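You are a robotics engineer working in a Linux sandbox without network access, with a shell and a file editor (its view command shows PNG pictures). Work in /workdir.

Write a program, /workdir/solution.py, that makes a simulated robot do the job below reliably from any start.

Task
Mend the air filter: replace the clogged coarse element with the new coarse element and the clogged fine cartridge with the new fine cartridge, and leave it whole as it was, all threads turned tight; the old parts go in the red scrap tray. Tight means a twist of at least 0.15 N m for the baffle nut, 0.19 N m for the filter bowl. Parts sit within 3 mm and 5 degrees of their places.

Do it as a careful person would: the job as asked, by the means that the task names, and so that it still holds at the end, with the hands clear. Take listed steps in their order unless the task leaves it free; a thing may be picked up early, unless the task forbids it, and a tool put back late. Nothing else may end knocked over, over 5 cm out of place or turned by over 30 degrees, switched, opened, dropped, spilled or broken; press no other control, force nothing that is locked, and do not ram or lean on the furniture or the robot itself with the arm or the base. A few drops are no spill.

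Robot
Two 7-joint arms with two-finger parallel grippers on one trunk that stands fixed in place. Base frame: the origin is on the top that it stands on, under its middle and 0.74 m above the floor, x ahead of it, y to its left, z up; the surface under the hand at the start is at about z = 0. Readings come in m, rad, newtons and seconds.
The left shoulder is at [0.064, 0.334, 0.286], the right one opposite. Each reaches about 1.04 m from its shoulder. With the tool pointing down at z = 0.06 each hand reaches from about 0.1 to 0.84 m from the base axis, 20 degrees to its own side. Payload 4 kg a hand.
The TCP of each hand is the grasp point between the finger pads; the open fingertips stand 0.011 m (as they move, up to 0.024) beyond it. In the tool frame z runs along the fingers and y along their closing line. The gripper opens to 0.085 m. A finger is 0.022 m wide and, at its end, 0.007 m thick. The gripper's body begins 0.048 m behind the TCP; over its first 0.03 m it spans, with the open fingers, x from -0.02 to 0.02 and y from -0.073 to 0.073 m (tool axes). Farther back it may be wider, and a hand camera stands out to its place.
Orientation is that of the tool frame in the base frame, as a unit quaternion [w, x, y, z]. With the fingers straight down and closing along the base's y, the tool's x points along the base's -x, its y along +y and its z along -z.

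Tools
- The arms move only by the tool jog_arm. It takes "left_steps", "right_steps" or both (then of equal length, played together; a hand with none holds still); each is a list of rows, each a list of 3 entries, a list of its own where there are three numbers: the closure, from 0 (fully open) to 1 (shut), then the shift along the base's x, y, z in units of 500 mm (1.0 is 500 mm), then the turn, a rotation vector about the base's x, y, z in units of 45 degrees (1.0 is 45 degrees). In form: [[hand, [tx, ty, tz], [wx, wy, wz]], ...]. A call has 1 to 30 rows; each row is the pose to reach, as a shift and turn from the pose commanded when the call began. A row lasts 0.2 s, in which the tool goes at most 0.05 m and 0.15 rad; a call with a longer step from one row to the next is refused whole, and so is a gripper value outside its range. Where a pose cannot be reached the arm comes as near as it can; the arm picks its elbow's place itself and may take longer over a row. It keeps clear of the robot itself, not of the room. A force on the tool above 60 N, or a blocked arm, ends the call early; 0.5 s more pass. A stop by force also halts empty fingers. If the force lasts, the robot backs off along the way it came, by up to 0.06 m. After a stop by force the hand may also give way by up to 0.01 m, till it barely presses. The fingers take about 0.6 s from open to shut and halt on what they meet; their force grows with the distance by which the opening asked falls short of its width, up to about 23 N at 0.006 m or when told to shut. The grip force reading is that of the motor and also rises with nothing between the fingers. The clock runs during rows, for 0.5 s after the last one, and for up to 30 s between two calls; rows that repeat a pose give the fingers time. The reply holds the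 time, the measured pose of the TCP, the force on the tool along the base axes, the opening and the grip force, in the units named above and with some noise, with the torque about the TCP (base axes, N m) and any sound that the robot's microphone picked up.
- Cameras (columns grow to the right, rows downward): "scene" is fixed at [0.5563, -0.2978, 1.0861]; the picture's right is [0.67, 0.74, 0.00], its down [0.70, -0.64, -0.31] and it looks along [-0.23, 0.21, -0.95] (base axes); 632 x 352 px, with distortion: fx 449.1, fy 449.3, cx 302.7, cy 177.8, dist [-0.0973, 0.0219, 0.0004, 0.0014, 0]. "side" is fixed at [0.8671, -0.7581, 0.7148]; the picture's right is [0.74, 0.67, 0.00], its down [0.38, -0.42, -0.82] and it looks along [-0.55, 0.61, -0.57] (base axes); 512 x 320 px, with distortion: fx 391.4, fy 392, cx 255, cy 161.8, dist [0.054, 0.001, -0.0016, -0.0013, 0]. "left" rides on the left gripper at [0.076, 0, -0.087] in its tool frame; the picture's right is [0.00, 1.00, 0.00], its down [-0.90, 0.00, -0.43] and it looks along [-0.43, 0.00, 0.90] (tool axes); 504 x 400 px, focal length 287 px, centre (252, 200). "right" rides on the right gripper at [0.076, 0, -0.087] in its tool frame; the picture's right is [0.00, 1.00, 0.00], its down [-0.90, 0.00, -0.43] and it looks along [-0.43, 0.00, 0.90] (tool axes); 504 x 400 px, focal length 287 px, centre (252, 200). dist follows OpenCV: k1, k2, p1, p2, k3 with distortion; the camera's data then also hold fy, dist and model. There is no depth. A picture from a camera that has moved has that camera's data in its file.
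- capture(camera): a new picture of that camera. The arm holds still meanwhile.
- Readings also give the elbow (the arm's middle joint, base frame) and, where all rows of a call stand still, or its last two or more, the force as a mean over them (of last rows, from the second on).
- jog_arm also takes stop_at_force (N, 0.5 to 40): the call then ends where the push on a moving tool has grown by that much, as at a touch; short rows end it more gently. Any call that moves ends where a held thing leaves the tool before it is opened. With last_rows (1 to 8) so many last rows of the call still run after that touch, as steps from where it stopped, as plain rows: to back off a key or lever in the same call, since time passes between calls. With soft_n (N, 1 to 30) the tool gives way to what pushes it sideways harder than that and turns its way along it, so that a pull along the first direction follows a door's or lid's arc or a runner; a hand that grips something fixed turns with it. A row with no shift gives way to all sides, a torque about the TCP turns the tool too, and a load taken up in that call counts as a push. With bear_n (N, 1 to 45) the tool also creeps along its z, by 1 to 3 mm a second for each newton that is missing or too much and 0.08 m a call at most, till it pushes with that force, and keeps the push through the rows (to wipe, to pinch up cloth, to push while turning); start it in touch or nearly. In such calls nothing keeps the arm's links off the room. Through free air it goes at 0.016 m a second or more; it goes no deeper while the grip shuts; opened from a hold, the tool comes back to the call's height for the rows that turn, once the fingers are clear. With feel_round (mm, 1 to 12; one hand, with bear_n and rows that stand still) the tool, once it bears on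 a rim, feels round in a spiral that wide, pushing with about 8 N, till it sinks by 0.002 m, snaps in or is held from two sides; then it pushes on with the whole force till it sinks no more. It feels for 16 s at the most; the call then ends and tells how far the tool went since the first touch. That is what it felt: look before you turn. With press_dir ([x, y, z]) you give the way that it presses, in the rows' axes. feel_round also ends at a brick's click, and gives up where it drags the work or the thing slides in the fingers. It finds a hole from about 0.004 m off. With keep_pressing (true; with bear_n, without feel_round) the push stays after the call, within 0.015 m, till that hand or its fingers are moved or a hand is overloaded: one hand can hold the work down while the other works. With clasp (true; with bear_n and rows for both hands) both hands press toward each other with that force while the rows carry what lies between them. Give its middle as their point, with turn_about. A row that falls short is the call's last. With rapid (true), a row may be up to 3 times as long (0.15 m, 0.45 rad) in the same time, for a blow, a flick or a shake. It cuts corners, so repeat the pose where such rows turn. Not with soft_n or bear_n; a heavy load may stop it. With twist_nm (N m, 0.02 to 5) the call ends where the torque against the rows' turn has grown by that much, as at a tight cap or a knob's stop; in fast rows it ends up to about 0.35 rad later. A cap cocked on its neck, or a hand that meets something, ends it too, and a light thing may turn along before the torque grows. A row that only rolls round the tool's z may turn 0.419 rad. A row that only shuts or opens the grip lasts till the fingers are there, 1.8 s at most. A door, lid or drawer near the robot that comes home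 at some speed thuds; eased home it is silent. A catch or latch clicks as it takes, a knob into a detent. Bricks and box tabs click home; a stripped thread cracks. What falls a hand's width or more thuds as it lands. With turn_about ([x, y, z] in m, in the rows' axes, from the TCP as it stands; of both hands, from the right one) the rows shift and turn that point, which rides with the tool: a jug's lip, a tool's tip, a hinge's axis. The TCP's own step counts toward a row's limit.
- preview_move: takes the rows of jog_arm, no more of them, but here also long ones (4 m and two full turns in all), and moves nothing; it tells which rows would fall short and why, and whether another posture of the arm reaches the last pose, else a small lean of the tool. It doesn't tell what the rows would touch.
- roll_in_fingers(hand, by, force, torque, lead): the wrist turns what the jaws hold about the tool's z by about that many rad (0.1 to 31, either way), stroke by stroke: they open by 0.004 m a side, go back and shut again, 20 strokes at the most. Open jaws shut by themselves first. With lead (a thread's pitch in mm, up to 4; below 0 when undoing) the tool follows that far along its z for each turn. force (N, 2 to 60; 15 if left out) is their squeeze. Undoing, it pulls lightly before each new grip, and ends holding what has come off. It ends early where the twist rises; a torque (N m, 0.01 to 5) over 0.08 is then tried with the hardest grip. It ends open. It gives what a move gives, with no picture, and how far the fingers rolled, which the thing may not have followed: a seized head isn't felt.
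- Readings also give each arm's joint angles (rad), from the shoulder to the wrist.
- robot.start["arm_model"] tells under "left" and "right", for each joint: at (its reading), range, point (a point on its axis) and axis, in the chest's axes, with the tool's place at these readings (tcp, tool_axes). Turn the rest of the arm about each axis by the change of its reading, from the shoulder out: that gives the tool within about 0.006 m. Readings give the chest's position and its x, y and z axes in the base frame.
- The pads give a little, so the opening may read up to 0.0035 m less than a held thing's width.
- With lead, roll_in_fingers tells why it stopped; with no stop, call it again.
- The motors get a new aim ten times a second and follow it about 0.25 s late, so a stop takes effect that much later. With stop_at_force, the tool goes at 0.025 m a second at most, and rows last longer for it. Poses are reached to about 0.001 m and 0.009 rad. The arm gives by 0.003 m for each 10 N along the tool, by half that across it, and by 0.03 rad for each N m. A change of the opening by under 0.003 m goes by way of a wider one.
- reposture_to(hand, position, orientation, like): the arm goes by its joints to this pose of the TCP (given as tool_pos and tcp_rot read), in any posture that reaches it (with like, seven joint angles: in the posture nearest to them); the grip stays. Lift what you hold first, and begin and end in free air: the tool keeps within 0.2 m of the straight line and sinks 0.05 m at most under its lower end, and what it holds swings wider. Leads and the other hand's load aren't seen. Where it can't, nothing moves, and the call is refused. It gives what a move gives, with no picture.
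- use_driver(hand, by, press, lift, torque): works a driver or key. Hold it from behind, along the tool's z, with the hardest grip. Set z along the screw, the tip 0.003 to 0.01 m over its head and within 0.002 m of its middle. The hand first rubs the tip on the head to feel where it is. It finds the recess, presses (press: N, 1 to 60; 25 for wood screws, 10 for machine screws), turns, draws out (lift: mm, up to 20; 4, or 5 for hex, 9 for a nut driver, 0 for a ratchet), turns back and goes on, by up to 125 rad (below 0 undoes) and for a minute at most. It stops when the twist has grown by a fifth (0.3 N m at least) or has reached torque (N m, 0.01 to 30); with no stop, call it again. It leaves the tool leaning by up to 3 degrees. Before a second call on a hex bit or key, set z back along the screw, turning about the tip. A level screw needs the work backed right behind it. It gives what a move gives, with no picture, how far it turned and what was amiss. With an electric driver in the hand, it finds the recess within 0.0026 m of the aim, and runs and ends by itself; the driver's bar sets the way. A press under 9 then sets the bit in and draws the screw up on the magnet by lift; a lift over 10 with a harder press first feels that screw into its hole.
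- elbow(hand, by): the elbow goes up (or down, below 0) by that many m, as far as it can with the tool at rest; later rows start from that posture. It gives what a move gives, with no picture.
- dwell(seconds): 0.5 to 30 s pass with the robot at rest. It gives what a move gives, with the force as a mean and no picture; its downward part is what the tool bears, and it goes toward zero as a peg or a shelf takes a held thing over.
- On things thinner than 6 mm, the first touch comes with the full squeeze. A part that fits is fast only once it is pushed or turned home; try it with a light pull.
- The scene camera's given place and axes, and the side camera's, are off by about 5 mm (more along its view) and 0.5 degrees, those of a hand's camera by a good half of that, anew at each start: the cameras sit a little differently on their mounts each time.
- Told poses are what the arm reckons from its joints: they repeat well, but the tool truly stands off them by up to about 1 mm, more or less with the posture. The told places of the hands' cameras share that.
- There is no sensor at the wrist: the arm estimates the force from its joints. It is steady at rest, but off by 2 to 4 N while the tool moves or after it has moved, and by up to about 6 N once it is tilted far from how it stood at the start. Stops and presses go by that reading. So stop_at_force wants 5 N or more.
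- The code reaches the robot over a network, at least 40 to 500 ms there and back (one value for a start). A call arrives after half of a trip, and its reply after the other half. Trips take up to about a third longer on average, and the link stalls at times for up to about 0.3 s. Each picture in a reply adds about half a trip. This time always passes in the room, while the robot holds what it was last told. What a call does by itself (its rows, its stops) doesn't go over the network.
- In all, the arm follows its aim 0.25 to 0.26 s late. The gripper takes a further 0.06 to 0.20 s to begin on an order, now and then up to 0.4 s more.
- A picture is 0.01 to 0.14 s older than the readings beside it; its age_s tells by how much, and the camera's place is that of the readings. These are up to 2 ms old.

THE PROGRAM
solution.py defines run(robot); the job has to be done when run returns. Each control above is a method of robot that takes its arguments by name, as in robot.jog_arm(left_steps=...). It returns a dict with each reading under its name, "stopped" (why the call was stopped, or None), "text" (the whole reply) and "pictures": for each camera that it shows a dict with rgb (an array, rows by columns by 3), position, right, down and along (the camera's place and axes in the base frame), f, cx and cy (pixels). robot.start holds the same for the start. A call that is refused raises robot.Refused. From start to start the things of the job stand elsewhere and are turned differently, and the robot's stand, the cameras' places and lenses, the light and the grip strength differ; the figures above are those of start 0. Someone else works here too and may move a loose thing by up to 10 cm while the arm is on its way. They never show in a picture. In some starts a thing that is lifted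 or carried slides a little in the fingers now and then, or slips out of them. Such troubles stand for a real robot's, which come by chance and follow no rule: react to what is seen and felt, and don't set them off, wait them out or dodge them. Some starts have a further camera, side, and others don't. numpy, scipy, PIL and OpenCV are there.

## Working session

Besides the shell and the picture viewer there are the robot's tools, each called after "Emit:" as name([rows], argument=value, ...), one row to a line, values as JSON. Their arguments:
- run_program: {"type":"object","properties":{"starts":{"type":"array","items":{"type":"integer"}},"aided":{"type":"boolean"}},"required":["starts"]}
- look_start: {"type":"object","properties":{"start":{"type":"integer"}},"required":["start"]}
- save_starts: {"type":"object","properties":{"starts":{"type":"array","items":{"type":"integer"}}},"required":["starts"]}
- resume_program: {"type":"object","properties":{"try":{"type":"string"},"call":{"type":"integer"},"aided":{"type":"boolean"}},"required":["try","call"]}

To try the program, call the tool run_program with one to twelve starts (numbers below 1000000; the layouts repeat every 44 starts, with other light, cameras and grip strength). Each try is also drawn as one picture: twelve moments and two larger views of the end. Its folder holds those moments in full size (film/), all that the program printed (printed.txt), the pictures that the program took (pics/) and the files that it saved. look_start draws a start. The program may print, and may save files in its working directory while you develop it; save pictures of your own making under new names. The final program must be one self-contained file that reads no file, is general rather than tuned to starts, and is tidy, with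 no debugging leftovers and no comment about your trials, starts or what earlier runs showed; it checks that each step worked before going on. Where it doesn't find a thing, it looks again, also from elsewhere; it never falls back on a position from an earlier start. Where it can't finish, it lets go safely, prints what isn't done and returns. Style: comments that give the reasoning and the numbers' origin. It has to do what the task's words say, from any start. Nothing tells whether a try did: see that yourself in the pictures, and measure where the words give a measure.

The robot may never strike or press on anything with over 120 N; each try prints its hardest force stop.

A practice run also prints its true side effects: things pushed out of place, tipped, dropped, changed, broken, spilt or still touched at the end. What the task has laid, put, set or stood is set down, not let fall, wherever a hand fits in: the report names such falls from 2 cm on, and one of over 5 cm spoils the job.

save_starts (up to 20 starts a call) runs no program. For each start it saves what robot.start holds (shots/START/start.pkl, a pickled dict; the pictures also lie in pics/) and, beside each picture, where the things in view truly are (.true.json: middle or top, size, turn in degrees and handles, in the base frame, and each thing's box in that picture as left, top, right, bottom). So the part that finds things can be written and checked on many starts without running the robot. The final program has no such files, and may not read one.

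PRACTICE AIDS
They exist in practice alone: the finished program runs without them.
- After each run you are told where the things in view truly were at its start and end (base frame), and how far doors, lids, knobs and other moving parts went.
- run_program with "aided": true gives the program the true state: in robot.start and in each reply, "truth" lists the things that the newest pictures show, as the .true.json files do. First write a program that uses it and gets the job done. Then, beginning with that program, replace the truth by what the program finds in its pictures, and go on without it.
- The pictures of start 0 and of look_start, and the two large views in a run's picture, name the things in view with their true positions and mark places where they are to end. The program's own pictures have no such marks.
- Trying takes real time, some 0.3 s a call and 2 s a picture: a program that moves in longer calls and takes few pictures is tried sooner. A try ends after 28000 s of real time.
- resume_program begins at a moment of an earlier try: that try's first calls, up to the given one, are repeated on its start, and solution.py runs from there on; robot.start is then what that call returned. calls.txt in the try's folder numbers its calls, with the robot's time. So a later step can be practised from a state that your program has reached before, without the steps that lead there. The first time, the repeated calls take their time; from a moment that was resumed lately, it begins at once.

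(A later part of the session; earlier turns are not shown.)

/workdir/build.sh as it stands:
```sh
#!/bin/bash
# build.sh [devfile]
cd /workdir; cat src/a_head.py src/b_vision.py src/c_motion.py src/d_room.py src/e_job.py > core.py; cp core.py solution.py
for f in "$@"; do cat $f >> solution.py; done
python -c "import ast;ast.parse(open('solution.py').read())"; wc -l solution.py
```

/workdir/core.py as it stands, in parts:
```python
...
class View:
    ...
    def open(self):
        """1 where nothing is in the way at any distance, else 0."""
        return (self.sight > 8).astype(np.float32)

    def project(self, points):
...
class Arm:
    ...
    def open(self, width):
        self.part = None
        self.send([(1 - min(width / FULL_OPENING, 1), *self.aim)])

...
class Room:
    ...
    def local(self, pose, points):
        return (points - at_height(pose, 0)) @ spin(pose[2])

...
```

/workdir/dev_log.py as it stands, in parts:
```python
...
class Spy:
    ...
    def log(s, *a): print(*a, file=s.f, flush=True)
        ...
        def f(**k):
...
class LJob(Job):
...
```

View /workdir/runs/066_start4067/film.png

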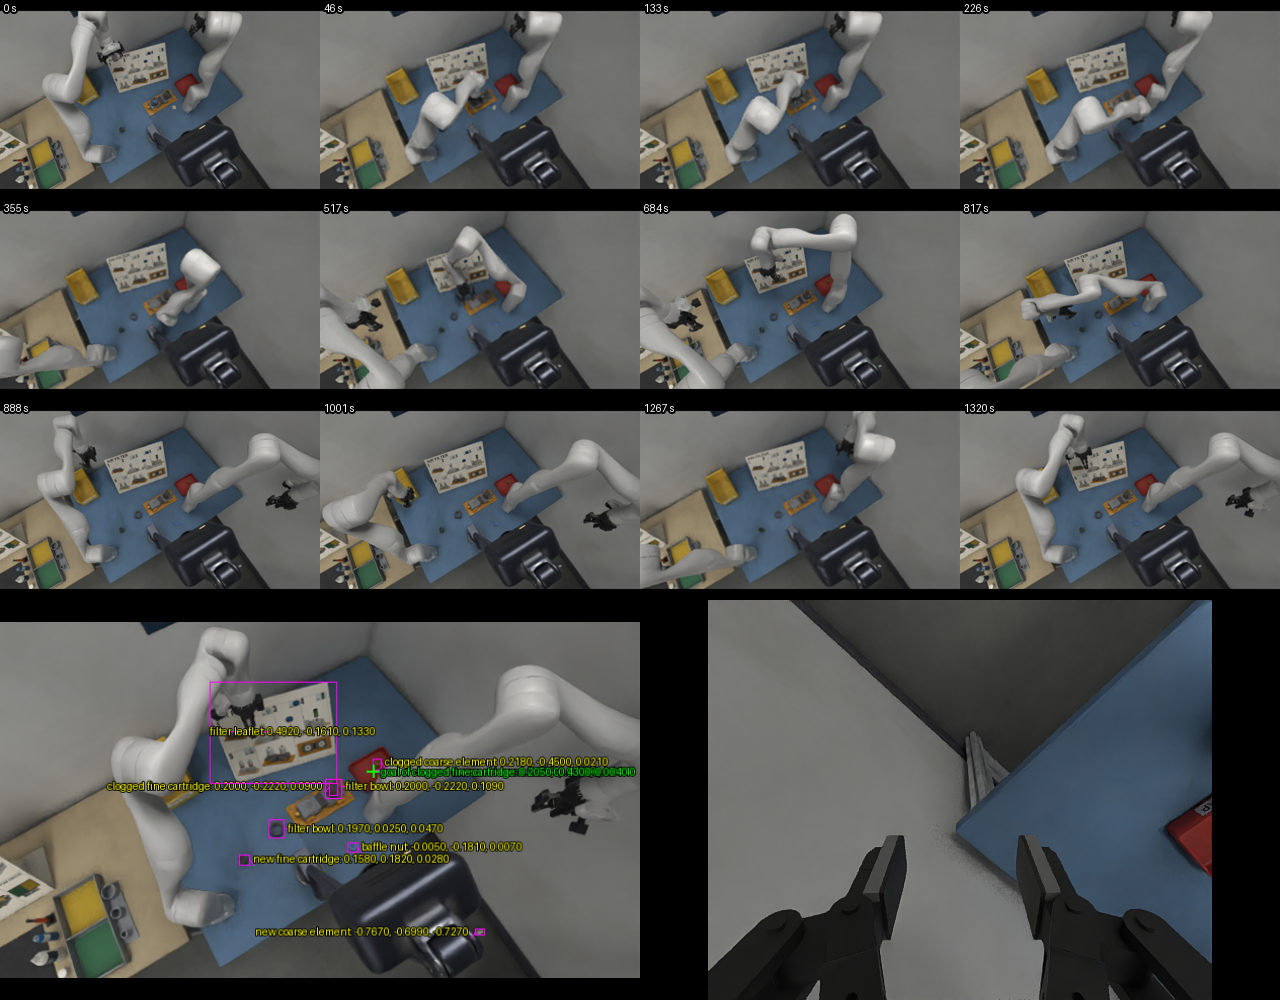

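```bash
cd /workdir; ls runs/066_start4067/pics | grep png | tr '\n' ' ' | head -c 2500; echo; sed -n 95,190p runs/066_start4067/calls.txt | awk '{printf "%s:%s:%s ", $1,$2,substr($4,1,3)}'; cat mos.py; cat dev_log.py
```

```text
000_left.png 000_right.png 000_scene.png 000_side.png 001_scene.png 002_right.png 003_left.png 004_side.png 008_scene.png 009_side.png 010_left.png 037_left.png 081_left.png 099_left.png 104_left.png 123_right.png 135_right.png 141_right.png 151_right.png 168_left.png 178_left.png 179_scene.png 180_side.png 183_left.png 185_left.png 186_scene.png 187_side.png 194_right.png 197_right.png 202_right.png 204_right.png 205_scene.png 207_right.png 211_right.png 213_right.png 221_right.png 223_right.png 225_right.png 227_right.png 238_right.png 241_right.png 242_right.png 243_scene.png 244_side.png 246_right.png 248_right.png 252_right.png 254_right.png 255_scene.png 256_side.png 258_right.png 260_right.png 263_right.png 270_right.png 282_right.png 286_right.png 287_right.png 288_scene.png 293_right.png 294_side.png 296_right.png 298_right.png 300_right.png 301_scene.png 302_side.png 306_right.png 309_right.png 310_scene.png 311_side.png 313_right.png 315_right.png 316_scene.png 317_side.png 326_left.png 332_right.png 333_scene.png 334_side.png 341_left.png 343_left.png 353_right.png 358_right.png 361_right.png 368_right.png 370_right.png 378_right.png 380_right.png 381_right.png 382_scene.png 383_side.png 385_right.png 387_right.png 388_scene.png 389_side.png 391_right.png 393_right.png 394_scene.png 395_side.png 407_left.png 412_left.png 413_scene.png 414_side.png 416_left.png 419_left.png 420_scene.png 421_side.png 423_left.png 429_left.png 430_scene.png 431_side.png 438_right.png 454_left.png 455_scene.png 458_left.png 462_left.png 464_left.png 469_left.png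 471_left.png 472_scene.png 483_right.png 484_side.png 493_left.png 495_left.png 497_left.png 500_left.png 503_left.png 517_left.png 519_left.png 520_left.png 521_scene.png 523_left.png 524_side.png 526_left.png 528_left.png 530_left.png 531_scene.png 532_side.png 537_left.png 546_right.png 547_scene.png 553_left.png 554_side.png 563_right.png 565_right.png 570_right.png 571_scene.png 577_right.png 578_side.png 594_left.png 601_right.png 603_right.png 604_scene.png 605_side.png 612_left.png 618_left.png 619_scene.png 620_side.png 625_left.png 
95:314.0:jog 96:315.6:jog 97:318.1:rep 98:320.5:rep 99:323.0:rep 100:325.5:rep 101:327.8:rep 102:328.9:jog 103:329.3:cap 104:330.9:jog 105:334.3:jog 106:335.7:jog 107:337.0:jog 108:337.4:cap 109:339.4:jog 110:342.0:rep 111:344.4:rep 112:347.1:rep 113:350.4:rep 114:353.0:rep 115:355.5:rep 116:356.6:jog 117:357.0:cap 118:359.0:jog 119:361.9:rep 120:364.4:rep 121:366.6:rep 122:369.5:rep 123:371.9:rep 124:374.1:rep 125:376.6:rep 126:377.7:jog 127:380.2:rep 128:382.6:rep 129:385.0:rep 130:387.4:rep 131:390.5:rep 132:391.6:jog 133:392.0:cap 134:393.9:jog 135:398.7:jog 136:400.7:jog 137:402.4:jog 138:405.5:jog 139:408.4:dwe 140:409.9:jog 141:414.0:jog 142:414.4:cap 143:415.5:cap 144:416.6:cap 145:420.4:jog 146:421.5:jog 147:421.9:cap 148:425.5:jog 149:425.9:cap 150:427.2:cap 151:428.5:cap 152:432.1:rep 153:434.2:rep 154:437.0:rep 155:439.2:rep 156:440.4:jog 157:443.1:jog 158:443.4:cap 159:447.4:jog 160:449.3:jog 161:449.7:cap 162:453.9:rep 163:457.2:rep 164:458.3:jog 165:458.7:cap 166:462.0:jog 167:462.4:cap 168:463.2:cap 169:467.0:jog 170:467.4:cap 171:471.0:rep 172:473.7:rep 173:474.8:jog 174:475.2:cap 175:478.3:jog 176:478.7:cap 177:482.1:jog 178:485.8:jog 179:487.4:jog 180:489.0:jog 181:493.6:jog 182:495.1:jog 183:495.6:cap 184:499.2:jog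 185:499.6:cap 186:503.6:jog 187:504.0:cap 188:508.1:jog 189:508.4:cap 190:513.2:jog import cv2,sys,numpy as np
# usage: mos.py out cols scale files...
out,cols,sc=sys.argv[1],int(sys.argv[2]),float(sys.argv[3])
ims=[]
for f in sys.argv[4:]:
    im=cv2.resize(cv2.imread(f),None,fx=sc,fy=sc,interpolation=cv2.INTER_CUBIC if sc>1 else cv2.INTER_AREA)
    cv2.putText(im,f.replace('runs/','').replace('/pics',''),(3,12),0,0.4,(0,255,255),1)
    ims.append(im)
h=max(i.shape[0] for i in ims); w=max(i.shape[1] for i in ims)
rows=(len(ims)+cols-1)//cols
M=np.zeros((rows*h,cols*w,3),np.uint8)
for k,i in enumerate(ims): M[k//cols*h:k//cols*h+i.shape[0],k%cols*w:k%cols*w+i.shape[1]]=i
cv2.imwrite(out,M)


# ---- DEV
import time as _time, traceback as _tb, sys as _sys
class Spy:
    def __init__(s, robot):
        s._r = robot; s.start = robot.start; s.Refused = robot.Refused; s.f = open('log.txt', 'w'); s.n = 0; s.t = robot.start['t']; s.truth = {}; s.cpu=_time.process_time(); s.q={h:robot.start[h+'_joint angles'] for h in ('left','right')}
        s.keep(robot.start)
    def keep(s, r):
        for t in r.get('truth', []) or []:
            if 'centre' in t: s.truth[t['name']] = t
    def log(s, *a): print(*a, file=s.f, flush=True)
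    def __getattr__(s, name):
        def f(**k):
            s.n += 1; cpu=_time.process_time()-s.cpu
            who = []; fr = _sys._getframe(1)
            while fr and len(who) < 9:
                if fr.f_code.co_name not in ('call', 'send', 'follow', 'attempt', 'run', '<module>', '<genexpr>'): who.append(fr.f_code.co_name)
                if fr.f_code.co_name=='attempt': break
                fr = fr.f_back
            t0 = s.t; q0 = s.q.get(k.get('hand'))
            try: r = getattr(s._r, name)(**k)
            except Exception as e: s.log(s.n, 'REFUSED', name, e); raise
            s.keep(r); s.t = r.get('t', s.t)
            h = k.get('hand') or ('left' if 'left_steps' in k else 'right' if 'right_steps' in k else None)
            out = '%3d %6.1f %s' % (s.n, s.t, '<'.join(who[:4]))
            if cpu>1.5: out+=' cpu%.0f'%cpu
            if h:
                R = Rotation.from_quat(np.roll(r[h + '_tcp_rot'], -1)).as_matrix(); q = r[h + '_joint angles']
                out += ' %s%s p(%.4f %.4f %.4f) y%.2f tl%.3f o%.4f F(%.0f %.0f %.0f) T%.2f q3 %.2f q7 %.2f' % (h[0], '' if name == 'jog_arm' else ':' + name[:4], *r[h + '_tool_pos'], np.arctan2(-R[1, 0], -R[0, 0]), np.arccos(min(1, -R[2, 2])), r[h + '_opening'], *r[h + '_contact_force'], r[h + '_wrist_torque'][2], q[2], q[6])
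                if name=='jog_arm': out+=' n%d'%len(k[h+'_steps'])
                if name=='reposture_to': out+=' dq %.2f %.2f dt %.1f off %.2f'%(np.abs(np.array(q)-q0)[:6].max(),abs(q[6]-q0[6]),s.t-t0-cpu,np.abs(np.array(q)-k['like']).max())
                s.q[h]=q
            else: out += ' %s %s' % (name, k)
            if r.get('stopped'): out += ' STOP ' + r['stopped'][:70]
            for w in ('short', 'sound', 'felt', 'sank'):
                if w in r.get('text', ''):
                    i = r['text'].find(w); out += ' TXT ' + r['text'][max(0, i - 50):i + 90].replace('\n', ' '); break
            s.log(out); s.cpu=_time.process_time(); return r
        return f
NAMES = {'new element': 'new coarse element', 'new cartridge': 'new fine cartridge', 'clogged element': 'clogged coarse element', 'clogged cartridge': 'clogged fine cartridge', 'baffle nut': 'baffle nut'}
class LJob(Job):
    def spot_part(s, part, views, near=0.0):
        ok = super().spot_part(part, views, near); t = s.robot.truth.get(NAMES.get(part.name))
        s.robot.log('   SPOT', part.name, ok, ok and part.middle.round(4), ok and part.axis.round(2), 'err', ok and t and (1000 * (part.middle - t['centre'])).round(1))
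        return ok
    def map_room(s, views):
        super().map_room(views); r = s.room
        s.robot.log('   ROOM plate', r.plate.round(4), 'coarse', r.coarse.centre.round(4), 'tray', r.tray, 'leaf', r.leaflet, 'bin', r.bin, r.bin_score, r.extent.round(2).tolist())
    def attempt(s, step, *a):
        s.robot.log('STEP', step.__name__, [p.name for p in a]); return super().attempt(step, *a)
    def recover(s):
        s.robot.log('RECOVER'); return super().recover()
_init = Setback.__init__
def run(robot):
    spy = Spy(robot)
    def init(self, *a): _init(self, *a); spy.log('SETBACK', *a)
    Setback.__init__ = init
    LJob(spy).run(); print('t', round(spy.t), 'calls', spy.n)
```

```bash
cd /workdir && P=runs/066_start4067/pics; grep cap runs/066_start4067/calls.txt | awk '{printf "%s:%s ", $1,$2}' | head -c 500; echo; ls $P/*.png | sed 's/.*\///' | sed -n 5,30p | tr '\n' ' '; python mos.py v/m.png 3 0.85 $P/151_right.png $P/168_left.png $P/178_left.png $P/179_scene.png $P/180_side.png $P/183_left.png; sed -n 300,584p src/d_room.py
```

```text
1:0.2 2:0.8 3:1.4 4:2.0 7:11.4 8:12.1 9:12.7 26:81.5 56:223.7 71:256.4 75:271.4 92:305.7 103:329.3 108:337.4 117:357.0 133:392.0 142:414.4 143:415.5 144:416.6 147:421.9 149:425.9 150:427.2 151:428.5 158:443.4 161:449.7 165:458.7 167:462.4 168:463.2 170:467.4 174:475.2 176:478.7 183:495.6 185:499.6 187:504.0 189:508.4 199:529.7 202:535.2 203:536.2 204:537.3 205:538.6 207:543.4 209:547.0 213:558.5 215:562.2 216:563.0 217:564.1 219:568.5 221:572.4 224:582.8 230:594.3 242:622.9 245:632.3 246:633.0 2
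001_scene.png 002_right.png 003_left.png 004_side.png 008_scene.png 009_side.png 010_left.png 037_left.png 081_left.png 099_left.png 104_left.png 123_right.png 135_right.png 141_right.png 151_right.png 168_left.png 178_left.png 179_scene.png 180_side.png 183_left.png 185_left.png 186_scene.png 187_side.png 194_right.png 197_right.png 202_right.png         # One end may be propped up, but a grip as low as for a level part does no harm.
        foot = at_height(part.foot, self.room.floor(part.middle) + kind.radius)
        axis = at_height(part.axis, 0)
        points = foot + np.outer(shares, axis * min(kind.height / 2, 0.04))
        ways = [(leans, [yaw], rolls, points) for yaw in (heading, heading + np.pi)]
        if kind is not BOWL:        # end to end, if it has rolled against something
            points = points[0] + np.outer((0, 0.005, -0.005), np.cross(UP, axis))
            ways.append((leans, [heading - np.pi / 2, heading + np.pi / 2], [0], points))
        elif cramped:
            ways.append(([0], [heading, heading + np.pi], rolls + (-0.7, 0.7),
                         [foot + PLUG_GRIP * axis - 0.005 * UP]))
        return ways

    def spoiled(self, part, pos, rot, span, opening):
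        """Which poses would strike a part with the palm, or grip the tray's wall along with it."""
        balls = np.vstack([hand_balls(span)[:4], hand_balls(opening)])
        centres = balls[:, :3] @ rot.transpose(0, 2, 1) + pos[:, None]
        body = drum(part.foot, part.axis, part.kind.radius, part.kind.height, 0.002)
        tips = centres[:, :8]
        beyond = self.room.in_tray(tips) != self.room.in_tray(part.middle)
        return ((gaps([body], centres[:, 16:], balls[16:, 3]) < 0).any(axis=1)
                | (beyond & (tips[..., 2] < TRAY[2] + 0.008)).any(axis=1))

    def grasps(self, part, arm, cramped):
        """The best reach for each way of holding a part as it stands or lies, at each lean."""
        kind, level, reaches = part.kind, self.room.floor(part.middle), []
        # The solids are padded. Where the part itself is, there must be room for a finger as well.
        balls = part_balls(kind, part.foot, part.axis)
        room = gaps(self.furniture((part,)), balls[:, :3], balls[:, 3]).min()
        slack = np.clip(0.006 - room, 0, 0.016)
        for *angles, points in self.ways(part, cramped):
            lean, yaw, roll, which = grid(*angles, range(len(points))).T
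            rot = rotation(np.outer(roll, part.axis)) @ hand_rotation(yaw, lean)
            pos = np.array(points)[which.astype(int)]
            # The pads end 6 mm past the point, and their corners stay 3 mm above the floor.
            lowest = level + 0.003 + 0.006 * np.cos(lean) + 0.012 * np.abs(np.sin(lean))
            pos[:, 2] = np.maximum(pos[:, 2], lowest)
            pos -= PINCH * rot[:, :, 2]
            # Into a cramped place the hand comes along its fingers, else straight down.
            way_out = -rot[:, :, 2] if cramped else UP[None]
            lift = way_out * np.clip((HOVER - pos[:, 2:]) / way_out[:, 2:], 0.07, 0.13)
            best, span = {}, part.span(pos[0], rot[0])
            for spare in (0.022, 0.012):
                opening = span + spare
                postures, cost = self.rate(arm, pos, rot, lift, hand_balls(opening), (part,), slack)
                cost[self.spoiled(part, pos, rot, span, opening)] = np.inf
                cost += (2 * np.abs(lean) + 3 * np.abs(roll) + 80 * (0.022 - spare)
                         + (span != kind.width) + (which > 0) + (which > 2))
                for k in np.flatnonzero(np.isfinite(cost)):
                    if lean[k] not in best or cost[k] < best[lean[k]].cost:
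                        best[lean[k]] = Reach(arm, pos[k], rot[k], lift[k], opening, postures[k],
                                              cost[k])
            reaches += best.values()
        return reaches

    def unhooking(self, arm):
        """The level shift, if any, after which a load lifts without catching on anything."""
        balls = arm.on_hand()
        shifts = np.vstack([0 * UP, 0.03 * spin(headings(16))[:, :, 0]])
        way = np.linspace(0.002 * UP, shifts + 0.002 * UP, 4)
        way = np.vstack([way, np.linspace(way[-1], shifts + 0.06 * arm.way_out, 8)])
        centres = way[:, :, None] + balls[:, :3] @ arm.rot.T + arm.pos
        room = gaps(self.furniture(), centres, balls[:, 3])
        overlap = np.maximum(-room.min(axis=2), 0).mean(axis=0)
        return shifts[np.argmin(overlap + 0.05 * np.linalg.norm(shifts, axis=1))]

    def placings(self, arm, part, hold, spots, tips, lift=0.065 * UP):
        """Reaches that set a held part down on spots (point, cost), tipped so far; best first."""
        points, costs = (np.array([spot[k] for spot in spots]) for k in (0, 1))
        kind, (foot, axis), reaches = part.kind, hold, []
        end_on = abs(axis[1]) > 0.7
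        opening = (kind.height if end_on else kind.width) + 0.016
        balls = np.vstack([hand_balls(opening), part_balls(kind, foot, axis)])
        # The fingertips may touch down first, if the part is then only a few mm above the bench.
        # A grasp is planned with a smaller gap, since the hold will not be just as foreseen.
        gap = 0.012 if part.place == "hand" else 0.009
        for tipped in tips if len(points) else ():
            lean = (np.arctan2(axis[0], -axis[2]) + tipped + np.pi) % TURN - np.pi
            if end_on:      # it stays level however the hand leans
                lean = 0.0 if tipped == LYING[0] else np.inf
            if abs(lean) > 1.3:
                continue
            which, yaws = grid(range(len(points)), headings(16)).T
            which, rot = which.astype(int), hand_rotation(yaws, lean)
            middle = foot + axis * kind.height / 2
            height = kind.height / 2 * abs(np.cos(tipped)) + kind.radius * abs(np.sin(tipped))
            below = (balls[:, 3] - (balls[:, :3] - middle) @ rot[0, 2]).max()
            pos = points[which] + np.clip(below, height, height + gap) * UP - rot @ middle
            postures, cost = self.rate(arm, pos, rot, lift, balls, (part,))
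            # Of two spots that are about as good, the hand keeps to the one that it is above.
            cost += costs[which] + 0.3 * (apart(pos, arm.pos) > 0.05)
            reaches += [Reach(arm, pos[k], rot[k], lift, opening, postures[k], cost[k])
                        for k in np.flatnonzero(np.isfinite(cost))]
        return sorted(reaches, key=lambda reach: reach.cost)

    def in_tray(self, arm, part, hold):
        """The reach that puts a held part in the tray: standing, else aslant, else lying."""
        if sum(reach.arm is arm and self.room.in_tray(reach.pos) for reach in self.failed) == 3:
            return None     # the other arm may have a better way there
        offsets = grid(np.linspace(-0.057, 0.057, 7), np.linspace(-0.036, 0.036, 5), [TRAY_FLOOR])
        spots = [(point, 3 * np.linalg.norm(point - part.station.centre))
                 for point in self.room.allowed(placed(self.room.tray, offsets)[0])]
        for tips in ((0, np.pi), (0.16, -0.16), LYING):
            for reach in self.placings(arm, part, hold, spots, tips, 0.055 * UP):
                return reach
        return None

    def spots(self, part, arms):
        """Free places on the bench that these arms reach, the roomiest near its filter first."""
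        room = self.room
        shape = len(np.unique(room.cells[:, 0])), -1
        # Gaps left by small things close up; a hand's width is kept from the bench's edge.
        bare = cv2.morphologyEx(room.bare.reshape(shape).astype(np.uint8), cv2.MORPH_CLOSE,
                                np.ones((3, 3), np.uint8))
        cells = room.allowed(room.cells[cv2.erode(bare, np.ones((5, 5), np.uint8)).ravel() > 0])
        edge = room.local(room.plate, cells)[:, :2]
        edge = np.minimum(edge - room.extent[0], room.extent[1] - edge).min(axis=1)
        solids = self.furniture((part,))
        space = np.min([gaps(solids, cells + z * UP, 0) for z in (0.01, 0.06, 0.13)], axis=0)
        cost = (3 * np.linalg.norm(cells - part.station.centre, axis=1)
                + 3 * ramp(space, 0.11, 0.04) ** 2 + ramp(edge, 0.13, 0.05))
        cost[(space < 0.045) | (edge < 0.05)] = np.inf
        for arm in arms:
            out = apart(cells, arm.chain.points[0])
            cost += ramp(out, 0.3, 0.24) + ramp(out, 0.6, 0.7) + np.where(
                (out < 0.245) | (out > 0.7), np.inf, 0)
        chosen = []
        for k in np.argsort(cost)[:np.isfinite(cost).sum()]:
            if all(np.linalg.norm(cells[k] - cells[j]) > 0.035 for j in chosen):
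                chosen.append(k)
            if len(chosen) == 12:
                break
        return list(zip(cells[chosen], cost[chosen]))

    def handy_spots(self, part, giver, taker):
        """Free places from which the taker can pick the part up from above; and dearer, others."""
        handy = []
        for point, cost in self.spots(part, [giver, taker]):
            reach = self.from_above(part, taker, point)
            handy += [(point, cost + reach.cost)] if reach else []
            if len(handy) == 4:
                break
        return handy + [(point, cost + 8) for point, cost in self.spots(part, [giver])[::2]]

    def standing(self, arm, part, hold, spots):
        return self.placings(arm, part, hold, spots, (0, np.pi) if part.kind.reversible else (0,))

    def any_grasps(self, part, taker):
        """Either arm's grasps, the best first, each with the hold that it gives."""
        grasps = []
        for cramped in (False, True):
            if all(reach.cost > 4 for reach in grasps):
                grasps += [reach for arm in self.arms for reach in self.grasps(part, arm, cramped)]
        grasps.sort(key=lambda reach: reach.cost + 1.5 * (reach.arm is not taker))
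        return [(reach, part.hold(reach.pos, reach.rot)) for reach in grasps]

    def erecting(self, part, grasps, spots):
        """The one of the grasps after which a part is best stood on one of that arm's spots."""
        best, least = None, np.inf
        for reach, hold in grasps:
            # A hemmed-in part is better moved first than grasped aslant with no room to spare.
            if reach.cost < min(least, grasps[0][0].cost + 4):
                for place in self.standing(reach.arm, part, hold, spots[reach.arm])[:1]:
                    if reach.cost + place.cost < least:
                        best, least = reach, reach.cost + place.cost
        return best

    def aside(self, arm, part, hold, taker):
        """The reach that leaves a held part handy for the taker.

        It is stood up if the hold allows that, or else laid so that the next grasp will.
        """
        spots = {arm: self.handy_spots(part, arm, taker)}
        for reach in self.standing(arm, part, hold, spots[arm]):
            return reach
        spots[self.other(arm)] = self.handy_spots(part, self.other(arm), taker)
        options = self.placings(arm, part, hold, spots[arm], LYING)
        fresh, tried = [], [part]       # laying it down as it was would gain nothing
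        for reach in options:
            foot, axis = self.room.landing(part.kind, reach.pos + reach.rot @ hold[0],
                                           reach.rot @ hold[1])
            if len(fresh) < 24 and not any(np.linalg.norm(foot - other.foot) < 0.1
                                           and axis @ other.axis > 0.8 for other in tried):
                laid = replace(part, place="bench", foot=foot, axis=axis)
                grasps = [grasp for grasp in self.any_grasps(laid, taker) if grasp[0].cost < 3.5]
                if self.erecting(laid, grasps, spots):
                    return reach
                fresh.append(reach)
                tried.append(laid)
        options = fresh or options or self.placings(arm, part, hold, spots[arm], [np.pi])
        return options[0] if options else None

    def shifting(self, part, taker):
        """A grasp after which a part can be left handier for the taker; standing, if possible."""
        grasps = self.any_grasps(part, taker)
        arms = {reach.arm for reach, _ in grasps}
        spots = {arm: self.handy_spots(part, arm, taker) for arm in arms}
        return self.erecting(part, grasps, spots) or next(
            (reach for reach, hold in grasps
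             if self.placings(reach.arm, part, hold, spots[reach.arm], LYING + (0,))), None)

    def for_fitting(self, part, taker):
        """A grasp, and whether it is the last: one that holds the part upright and centred."""
        reach = part.upright and self.from_above(part, taker, part.foot)
        return (reach, True) if reach and reach.cost < 4 else (self.shifting(part, taker), False)

    def for_scrapping(self, part, taker):
        """A grasp, and whether it is the last: one with which the part can go in the tray."""
        for reach, hold in self.any_grasps(part, taker)[:8]:
            if self.in_tray(reach.arm, part, hold):
                return reach, True
        return self.shifting(part, taker), False

    def work_zone(self, arm):
        """The space that an arm is likely to need, as solids."""
        room = self.room
        points = [room.coarse.centre, room.fine.centre]
        points += [part.foot for part in room.parts if part.place == "bench"]
        points += [] if room.tray is None else [room.tray]
        shoulder = arm.chain.points[1]
        return [solid for point in points for solid in (
            rod(at_height(point, 0), at_height(point, 0.45), 0.09),
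            rod(at_height(point, 0.45), at_height((shoulder + point) / 2, 0.65), 0.06))]

    def rests(self, arm, needed):
        """Postures in which an idle arm is less in the other's way than now, the best first."""
        chain, now = arm.chain, arm.joints
        bearing, out, height = grid(headings(24), (0.2, 0.3, 0.42), (0.34, 0.44)).T
        pos = round_about(chain.points[0], bearing, out, height)
        joints = chain.inverse(pos, hand_rotation(bearing))
        joints = np.vstack([joints * [1, 1, 1, 1, 1, 1, 0] + [0, 0, 0, 0, 0, 0, roll]
                            for roll in (-1.6, 0, 1.6)])
        joints = np.vstack([now, joints[chain.usable(joints)]])
        centres, radii = arm_balls(chain, joints, arm.on_hand())
        solids = self.solids(arm) + self.other(arm).solids()
        room = arm.clearance(joints, arm.on_hand(), solids)[0]
        zone = self.work_zone(self.other(arm))
        cost = (30 * ramp(gaps(needed, centres, radii).min(axis=1), 0.06, -0.06)
                + (ramp(gaps(zone, centres, radii), 0.1, -0.1) ** 2).sum(axis=1)
                + 2 * ramp(room, 0.06, 0.02) + 0.15 * np.linalg.norm(joints - now, axis=1))
        cost[1:] += np.where(room[1:] > 0.02, 1.0, np.inf)
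        joints, cost, staying = joints[cost < cost[0]], cost[cost < cost[0]], cost[0]
        if len(joints):     # one that lies beyond the mast or the other arm is hard to get to
            way = np.linspace(now, joints, 10)[2:].reshape(-1, 7)
            room = arm.clearance(way, arm.on_hand(), solids)[0].reshape(8, -1)
            cost += 6 * (room.min(axis=0) < 0)
        return [joints[k] for k in np.argsort(cost) if cost[k] < staying]

    def viewpoints(self, interest):
        """Reaches from which a hand camera sees most of the cells of interest, the best first."""
        cells, reaches = self.room.cells[interest > 0], []
        bearing, out, yaw = grid(headings(16), (0.27, 0.4, 0.55), headings(6)).T
        rot = hand_rotation(bearing + yaw)
        for arm in self.arms:
            pos = round_about(arm.chain.points[0], bearing, out, 0.3)
            postures, cost = self.rate(arm, pos, rot, 0.0, arm.on_hand(), ())
            effort = 1 + 0.1 * np.linalg.norm(postures[:, 0] - arm.joints, axis=1)
            gain = in_field(pos, rot, cells) @ interest[interest > 0] / effort
            reaches += [Reach(arm, pos[k], rot[k], 0.0, arm.opening, postures[k], -gain[k])
                        for k in np.flatnonzero(cost < 1)]
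        return sorted(reaches, key=lambda reach: reach.cost)

    def close_views(self, part):
        """Reaches from which a hand camera has a clear view of a part, the best first."""
        bearing, out, yaw, height, lean = grid(headings(8), (0.04, 0.12, 0.2), headings(8),
                                               (0.16, 0.25), (0, 0.5, -0.5)).T
        pos, rot = round_about(part.middle, bearing, out, height), hand_rotation(yaw, lean)
        useful = in_field(pos, rot, part.anchors).all(axis=1)
        pos, rot, lean = pos[useful], rot[useful], lean[useful]
        sight = pos + rot @ CAMERA - part.middle
        effort = 10 * np.linalg.norm(sight, axis=1) + np.abs(lean)
        end_on = np.abs(unit(sight) @ part.axis)
        if not part.sure:
            effort += 4 * ramp(end_on, 0.6, 0.4)
        if part.kind is BOWL:       # its collar is faint when seen through its dome
            effort += 3 * ramp(end_on, 0.85, 0.95)
        rays = part.middle + np.linspace(0.15, 1, 18)[:, None, None] * sight
        effort += 4 * ramp(gaps(self.furniture((part,)), rays, 0).min(axis=0), 0.015, -0.005)
        reaches = []
        for arm in self.arms:
            postures, cost = self.rate(arm, pos, rot, 0.0, arm.on_hand(), ())
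            cost += effort + 2 * np.linalg.norm(pos - arm.pos, axis=1)
            reaches += [Reach(arm, pos[k], rot[k], 0.0, arm.opening, postures[k], cost[k])
                        for k in np.flatnonzero(np.isfinite(cost))]
        return sorted(reaches, key=lambda reach: reach.cost)
```

View /workdir/v/m.png

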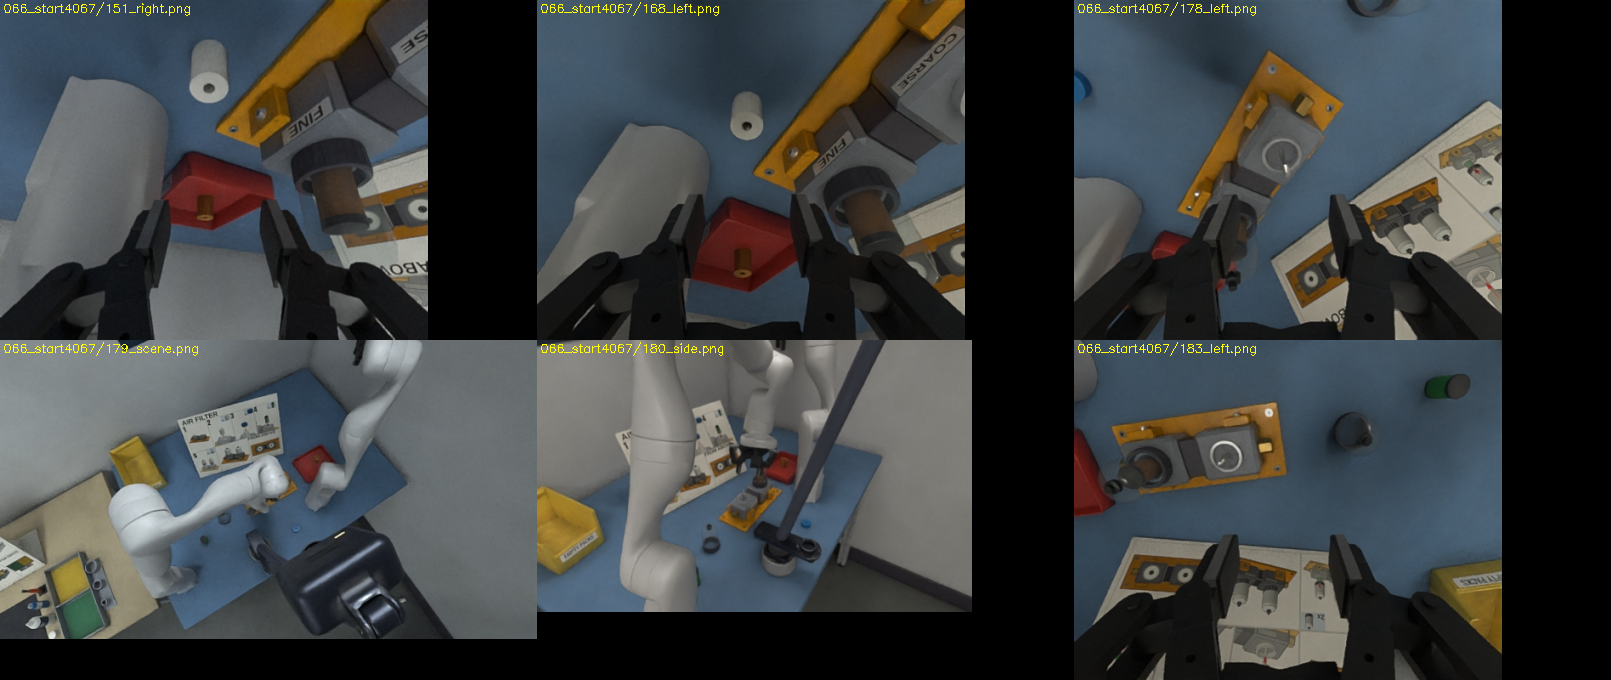

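```bash
cd /workdir && python - <<'EOF'
import glob,os
R='runs/066_start4067'
calls=[l.split() for l in open(R+'/calls.txt')]
pics=sorted(p for p in glob.glob(R+'/pics/*.png') if not os.path.basename(p).startswith('000'))
caps=[i for i,c in enumerate(calls) if c[3]=='capture']
print(len(pics),len(caps))
out=[]
for p,i in zip(pics,caps):
    if i>140 and all(c[3]=='jog_arm' for c in calls[i+1:i+5]) and i+5<len(calls):
        out.append(p); print(os.path.basename(p),calls[i][:2])
open('v/list.txt','w').write(' '.join(out))
EOF
python mos.py v/m.png 4 0.75 $(cat v/list.txt); head -30 rp4.py
```

```text
153 153
213_right.png ['176', '478.7']
227_right.png ['189', '508.4']
370_right.png ['328', '793.5']
from rp import *
import multiprocessing,collections
def name(f): return pickle.load(open(f,'rb'))['part']
def where(f):
    job,part,view,d,t=load(f); room=job.room
    def w(p):
        if p is None: return '-'
        p=np.array(p)
        return 'tray' if room.in_tray(p) else 'top' if p[2]>0.06 and room.within(room.plate,PLATE,p) else 'plate' if room.within(room.plate,PLATE+0.014,p) else 'bench'
    r=one(f); return r+(w(r[7]),w(r[10]))
if __name__=='__main__':
    if not os.path.exists('/tmp/names.pkl'): pickle.dump({f:name(f) for f in files()},open('/tmp/names.pkl','wb'))
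    N=pickle.load(open('/tmp/names.pkl','rb')); fs=[f for f in N if sys.argv[2] in N[f]]
    with multiprocessing.Pool(2) as P: res=P.map(where,fs)
    pickle.dump(res,open(sys.argv[1],'wb')); c=collections.defaultdict(collections.Counter)
    for r in res: c[(r[3],'hand' if r[1] in('left','right') else 'fixed')][r[4]+(':'+r[11] if r[4] in('TP','FN') else ':'+r[12] if r[4]=='FP' else '')]+=1
    for k in sorted(c): print(k,dict(sorted(c[k].items())))
```

View /workdir/v/m.png

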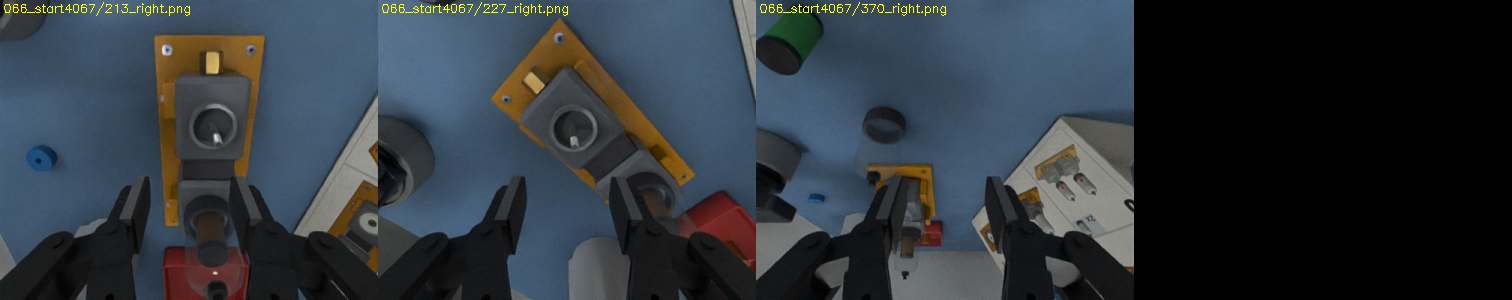

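```bash
cd /workdir && cat dev_collect.py; cat rp.py | head -50; ./build.sh dev_log.py dev_collect.py
```

```text
# ---- DEV collect
import json as _json
class CJob(LJob):
    def look(s, camera):
        r = s.robot.capture(camera=camera); p = r['pictures'][camera]; s.k = getattr(s, 'k', 0) + 1
        meta = {k: (np.asarray(v).tolist() if not isinstance(v, str) else v) for k, v in p.items() if k != 'rgb'}
        s.data.append(dict(k=s.k, camera=camera, meta=meta, truth=r.get('truth'), held=[a.part and a.part.name for a in s.arms],
            readings={k: np.asarray(v).tolist() for k, v in s.arms[0].readings.items() if k.split('_')[0] in ('left', 'right')}))
        s.last = r.get('truth') or []
        return s.view(camera, p)
    def toss(s, arm):
        part = arm.part; rng = s.rng
        reach = s.planner.aside(arm, part, arm.hold, arm); s.travel(reach)
        pos = at_height(reach.pos, 0.14); arm.glide(pos)
        d = spin(rng.uniform(0, TURN))[:, 0] * 0.02; rot = arm.aim[1]; lean = rng.uniform(-0.12, 0.12)
        big = rng.choice([-1, 1]) * rng.uniform(0.3, 0.8); tilted = rot @ rotation([0, big, 0])
        q = arm.chain.inverse(pos, tilted, arm.joints)
        if np.isfinite(q).all() and arm.clearance(q, arm.on_hand(), s.planner.solids(arm) + s.planner.other(arm).solids())[0][0] > 0.02:
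            arm.glide(pos, tilted)
        back, rot = rot, arm.aim[1]; lean *= 0.3
        arm.part = None
        rows = [(1.0 if k < 1 else 0.3, pos + k * d * 0.5, rot @ rotation([0, lean * min(k, 3), 0])) for k in range(4)]
        arm.send(rows); s.robot.dwell(seconds=3); arm.glide(at_height(pos, 0.2), back)
        part.place = 'lost'; part.foot = at_height(pos, 0)
        for c in [arm.side] + s.fixed: s.look(c); s.sync()
    def sync(s):
        for t in s.last:
            if 'centre' not in t: continue
            c = np.array(t['centre'])
            if t['name'] == 'filter bowl':
                if c[2] > 0.1: continue
                loose = [p for p in (s.room.coarse_bowl, s.room.fine_bowl) if p.place in ('lost', 'bench')]
                ps = sorted(loose, key=lambda p: np.linalg.norm((p.foot - c)[:2]))[:1]
            else: ps = [p for p in s.room.parts if NAMES.get(p.name) == t['name'] and p.place in ('lost', 'bench')]
            for p in ps: p.axis = UP; p.foot = at_height(c, 0); p.place = 'bench'
    def shoot(s, part, z, spread, lean):
        rng = s.rng
        for arm in sorted(s.arms, key=lambda a: np.linalg.norm(a.pos - part.foot)):
            rot = hand_rotation(rng.uniform(0, TURN, 40), rng.uniform(-lean, lean, 40))
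            pos = at_height(part.foot, z) + rng.uniform(-spread, spread, (40, 3)) * [1, 1, 0]
            post, cost = s.planner.rate(arm, pos, rot, 0.0, arm.on_hand(), ())
            ok = np.flatnonzero(cost < 1.5)
            if len(ok):
                k = ok[0]
                try: s.travel(Reach(arm, pos[k], rot[k], 0.0, arm.opening, post[k], 0))
                except Setback: continue
                s.look(arm.side); s.sync(); return
    def run(s):
        s.data = []; s.rng = np.random.default_rng(int(abs(s.arms[0].pos[0]) * 1e6)); r = s.room
        try:
            s.attempt(s.prepare); s.attempt(s.remove, r.coarse_bowl)
            for p in (r.nut, r.old_element, r.fine_bowl, r.old_cartridge, r.new_element, r.new_cartridge):
                for _ in range(2):
                    try:
                        if p.place == 'filter': s.toss(s.take_off(p))
                        elif p.name.startswith('new') and p.place == 'bench': s.toss(s.fetch(p, s.planner.any_first, r.coarse.arm))
                        break
                    except Setback:
                        try: s.recover()
                        except Setback: pass
            for p in r.parts:
                if p.place == 'bench':
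                    s.shoot(p, 0.14, 0.01, 0.1); s.shoot(p, 0.16, 0.06, 0.6)
            for p in r.parts[::2]:
                if p.place == 'bench':
                    s.shoot(p, 0.3, 0.1, 0.0)
                    for c in s.fixed: s.look(c)
        finally:
            _json.dump(s.data, open('data.json', 'w'))
Planner.any_first = lambda s, part, taker: (s.any_grasps(part, taker)[0][0], True)
def run(robot):
    spy = Spy(robot)
    def init(self, *a): _init(self, *a); spy.log('SETBACK', *a)
    Setback.__init__ = init
    CJob(spy).run(); print('t', round(spy.t), 'calls', spy.n)
"""replay of spot samples"""
import os; os.environ['OMP_NUM_THREADS']='1'; os.environ['OPENBLAS_NUM_THREADS']='1'
import pickle,glob,sys,numpy as np,cam,core
from core import *
cv2.setNumThreads(1)
NAMES = {'new element': 'new coarse element', 'new cartridge': 'new fine cartridge', 'clogged element': 'clogged coarse element', 'clogged cartridge': 'clogged fine cartridge', 'baffle nut': 'baffle nut'}
class R:
    def __init__(s,i): s.start=cam.start(i)
_jobs={}
def load(f):
    d=pickle.load(open(f,'rb')); lay=int(f.split('start')[1].split('/')[0])%44
    job=Job(R(lay)); room=job.room
    for k,v in d['room'].items(): setattr(room,k,v)
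    room.coarse.centre,room.fine.centre=d['centres']
    for p,q in zip(room.parts,d['parts']):
        for k,v in q.items(): setattr(p,k,v)
    part=next(p for p in room.parts if p.name==d['part'])
    job.choose_arms() if '--arms' in sys.argv else None
    view=View(d['picture']); view.position=d['position']; view.sight=d['sight'].astype(np.float32); view.sight[view.sight==0]=7
    part.misses.clear()
    if d['camera'] in('left','right'):
        import re
        op=0.085
        for l in open(os.path.dirname(f)+'/log.txt'):
            m=re.match(r' *(\d+) .* %s(:\w+)? p\(.* o(0\.\d+)'%d['camera'][0],l)
            if m and int(m.group(1))<=d['call']: op=float(m.group(3))
        rot=view.axes.T@np.array([[0,1,0],[-0.9,0,-0.43],[-0.43,0,0.9]])/1; rot=rotation(rotation_vector(rot)); pos=view.position-rot@CAMERA
        b=hand_balls(op); b=b[b[:,2]>-0.08]; old=view.sight; view.sight=np.full_like(old,9); view.hide_robot(b[:,:3]@rot.T+pos,b[:,3]*1.55); view.sight=np.minimum(old,view.sight)
    name=NAMES.get(part.name,'filter bowl'); ts=[t for t in d['truth'] if t['name']==name and 'centre' in t]
    if name=='filter bowl':
        o=room.fine_bowl if part is room.coarse_bowl else room.coarse_bowl
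        ts=[t for t in ts if o.foot is None or np.linalg.norm(o.middle-t['centre'])>0.03]
    return job,part,view,d,(ts[0] if ts else None)
def visible(view,t):
    if not t or t['centre'][2]<-0.1: return False
    c=np.array(t['centre']); p=view.project(c); h,w=view.sight.shape
    return bool(15<p[0]<w-15 and 15<p[1]<h-15 and view.sees(c+0.012*grid((-1,1),(-1,1),[0])).all())
def one(f):
    job,part,view,d,t=load(f); vis=visible(view,t)
    fits=list(job.fits(part,view,bool(d['near']))); best=max(fits,key=lambda x:x[0],default=(0,None,None))
    mid=lambda x:x[1]+x[2]*part.kind.height/2
    good=max([x[0] for x in fits if t and np.linalg.norm((mid(x)-t['centre'])[:2])<0.02],default=-1)
    if best[0]>=0.6: res='TP' if t and np.linalg.norm((mid(best)-t['centre'])[:2])<0.02 else 'FP'
    else: res='FN' if vis else 'TN'
    return f,d['camera'],d['call'],part.name,res,round(float(best[0]),2),round(float(good),2),t and t['centre'],t and t.get('tilt'),vis,None if best[1] is None else mid(best).round(3).tolist()
def files(pat='runs/0*'):
    fs=sorted(glob.glob(pat+'/spot_*.pkl'))
    return [f for f in fs if int(f[-7:-4])<30 or int(f[-7:-4])%3==0]
if __name__=='__main__':
    import multiprocessing,collections
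2483 solution.py
```

```bash
cd /workdir && cat > dev_score.py <<'EOF'

import pickle as _pk, copy as _cp
_spot = LJob.spot_part
def _spot2(s, part, views, near=False):
    views = list(views)
    if part.fallen:
        state = dict(room=_cp.copy(s.room.__dict__), part=part.name, near=near)
        fits = [(f[0], f[1], f[2], k) for k, v in enumerate(views) for f in s.fits(part, v, near)]
        b = max(fits, key=lambda f: f[0], default=None)
        if b and b[0] > 0.5:
            v = views[b[3]]; m = b[1] + b[2] * part.kind.height / 2
            s.robot.log('   SCORE %.2f' % b[0], 'near', near, 'call', s.robot.n, 'mid', m.round(3), 'ax', b[2].round(1), 'dist %.2f' % np.linalg.norm(v.position - m), 'px', v.project(m).round(), 'plate', s.room.local(s.room.plate, m).round(3), 'leaf', s.room.local(s.room.leaflet, m).round(3))
    return _spot(s, part, views, near)
LJob.spot_part = _spot2
EOF
./build.sh dev_log.py dev_score.py; ls runs/*/spot_*.pkl 2>/dev/null | wc -l
```

```text
2420 solution.py
2716
```

Emit:
run_program(starts=[4067])

```text
start 4067: the program ran to its end; ended at 1085 s after 367 calls; force stops 0; side effects: none; picture: runs/067_start4067/film.png
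truly, at the start (base frame, m): new coarse element middle [0.102, -0.23, 0.017], turned 138.0 degrees; new fine cartridge middle [0.158, 0.182, 0.028], turned 166.0 degrees; baffle nut middle [0.2, -0.118, 0.102], turned -90.0 degrees; filter bowl middle [0.2, -0.118, 0.109], turned -90.0 degrees; filter bowl middle [0.2, -0.222, 0.109], turned -90.0 degrees; clogged coarse element middle [0.2, -0.118, 0.079], turned -90.0 degrees; clogged fine cartridge middle [0.2, -0.222, 0.09], turned -90.0 degrees; red scrap tray top [0.205, -0.43, 0.004], turned -90.0 degrees; filter leaflet middle [0.476, -0.159, 0.133], turned -103.0 degrees; red scrap tray middle [0.205, -0.43, 0.018], turned -90.0 degrees
truly, at the end (base frame, m): new coarse element middle [0.199, -0.118, 0.079], turned -132.0 degrees; new fine cartridge middle [0.2, -0.221, 0.09], turned 50.0 degrees; baffle nut middle [0.2, -0.118, 0.102], turned -7.0 degrees; filter bowl middle [0.2, -0.118, 0.109], turned -12.0 degrees; filter bowl middle [0.2, -0.222, 0.109], turned -48.0 degrees; clogged coarse element middle [0.203, -0.434, 0.017], turned 90.0 degrees; clogged fine cartridge middle [0.189, -0.375, 0.032], turned -146.0 degrees; red scrap tray top [0.205, -0.43, 0.004], turned -90.0 degrees; filter leaflet middle [0.476, -0.159, 0.133], turned -103.0 degrees; red scrap tray middle [0.205, -0.43, 0.018], turned -90.0 degrees
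Setback: the left arm has no free way to [ 0.19 -0.37  0.1 ]
Setback: the clogged element slipped out of the fingers
Setback: the fine filter's bowl slipped out of the fingers
Both inserts are replaced, all threads are tight, the old parts are scrapped.
t 1085 calls 367
```

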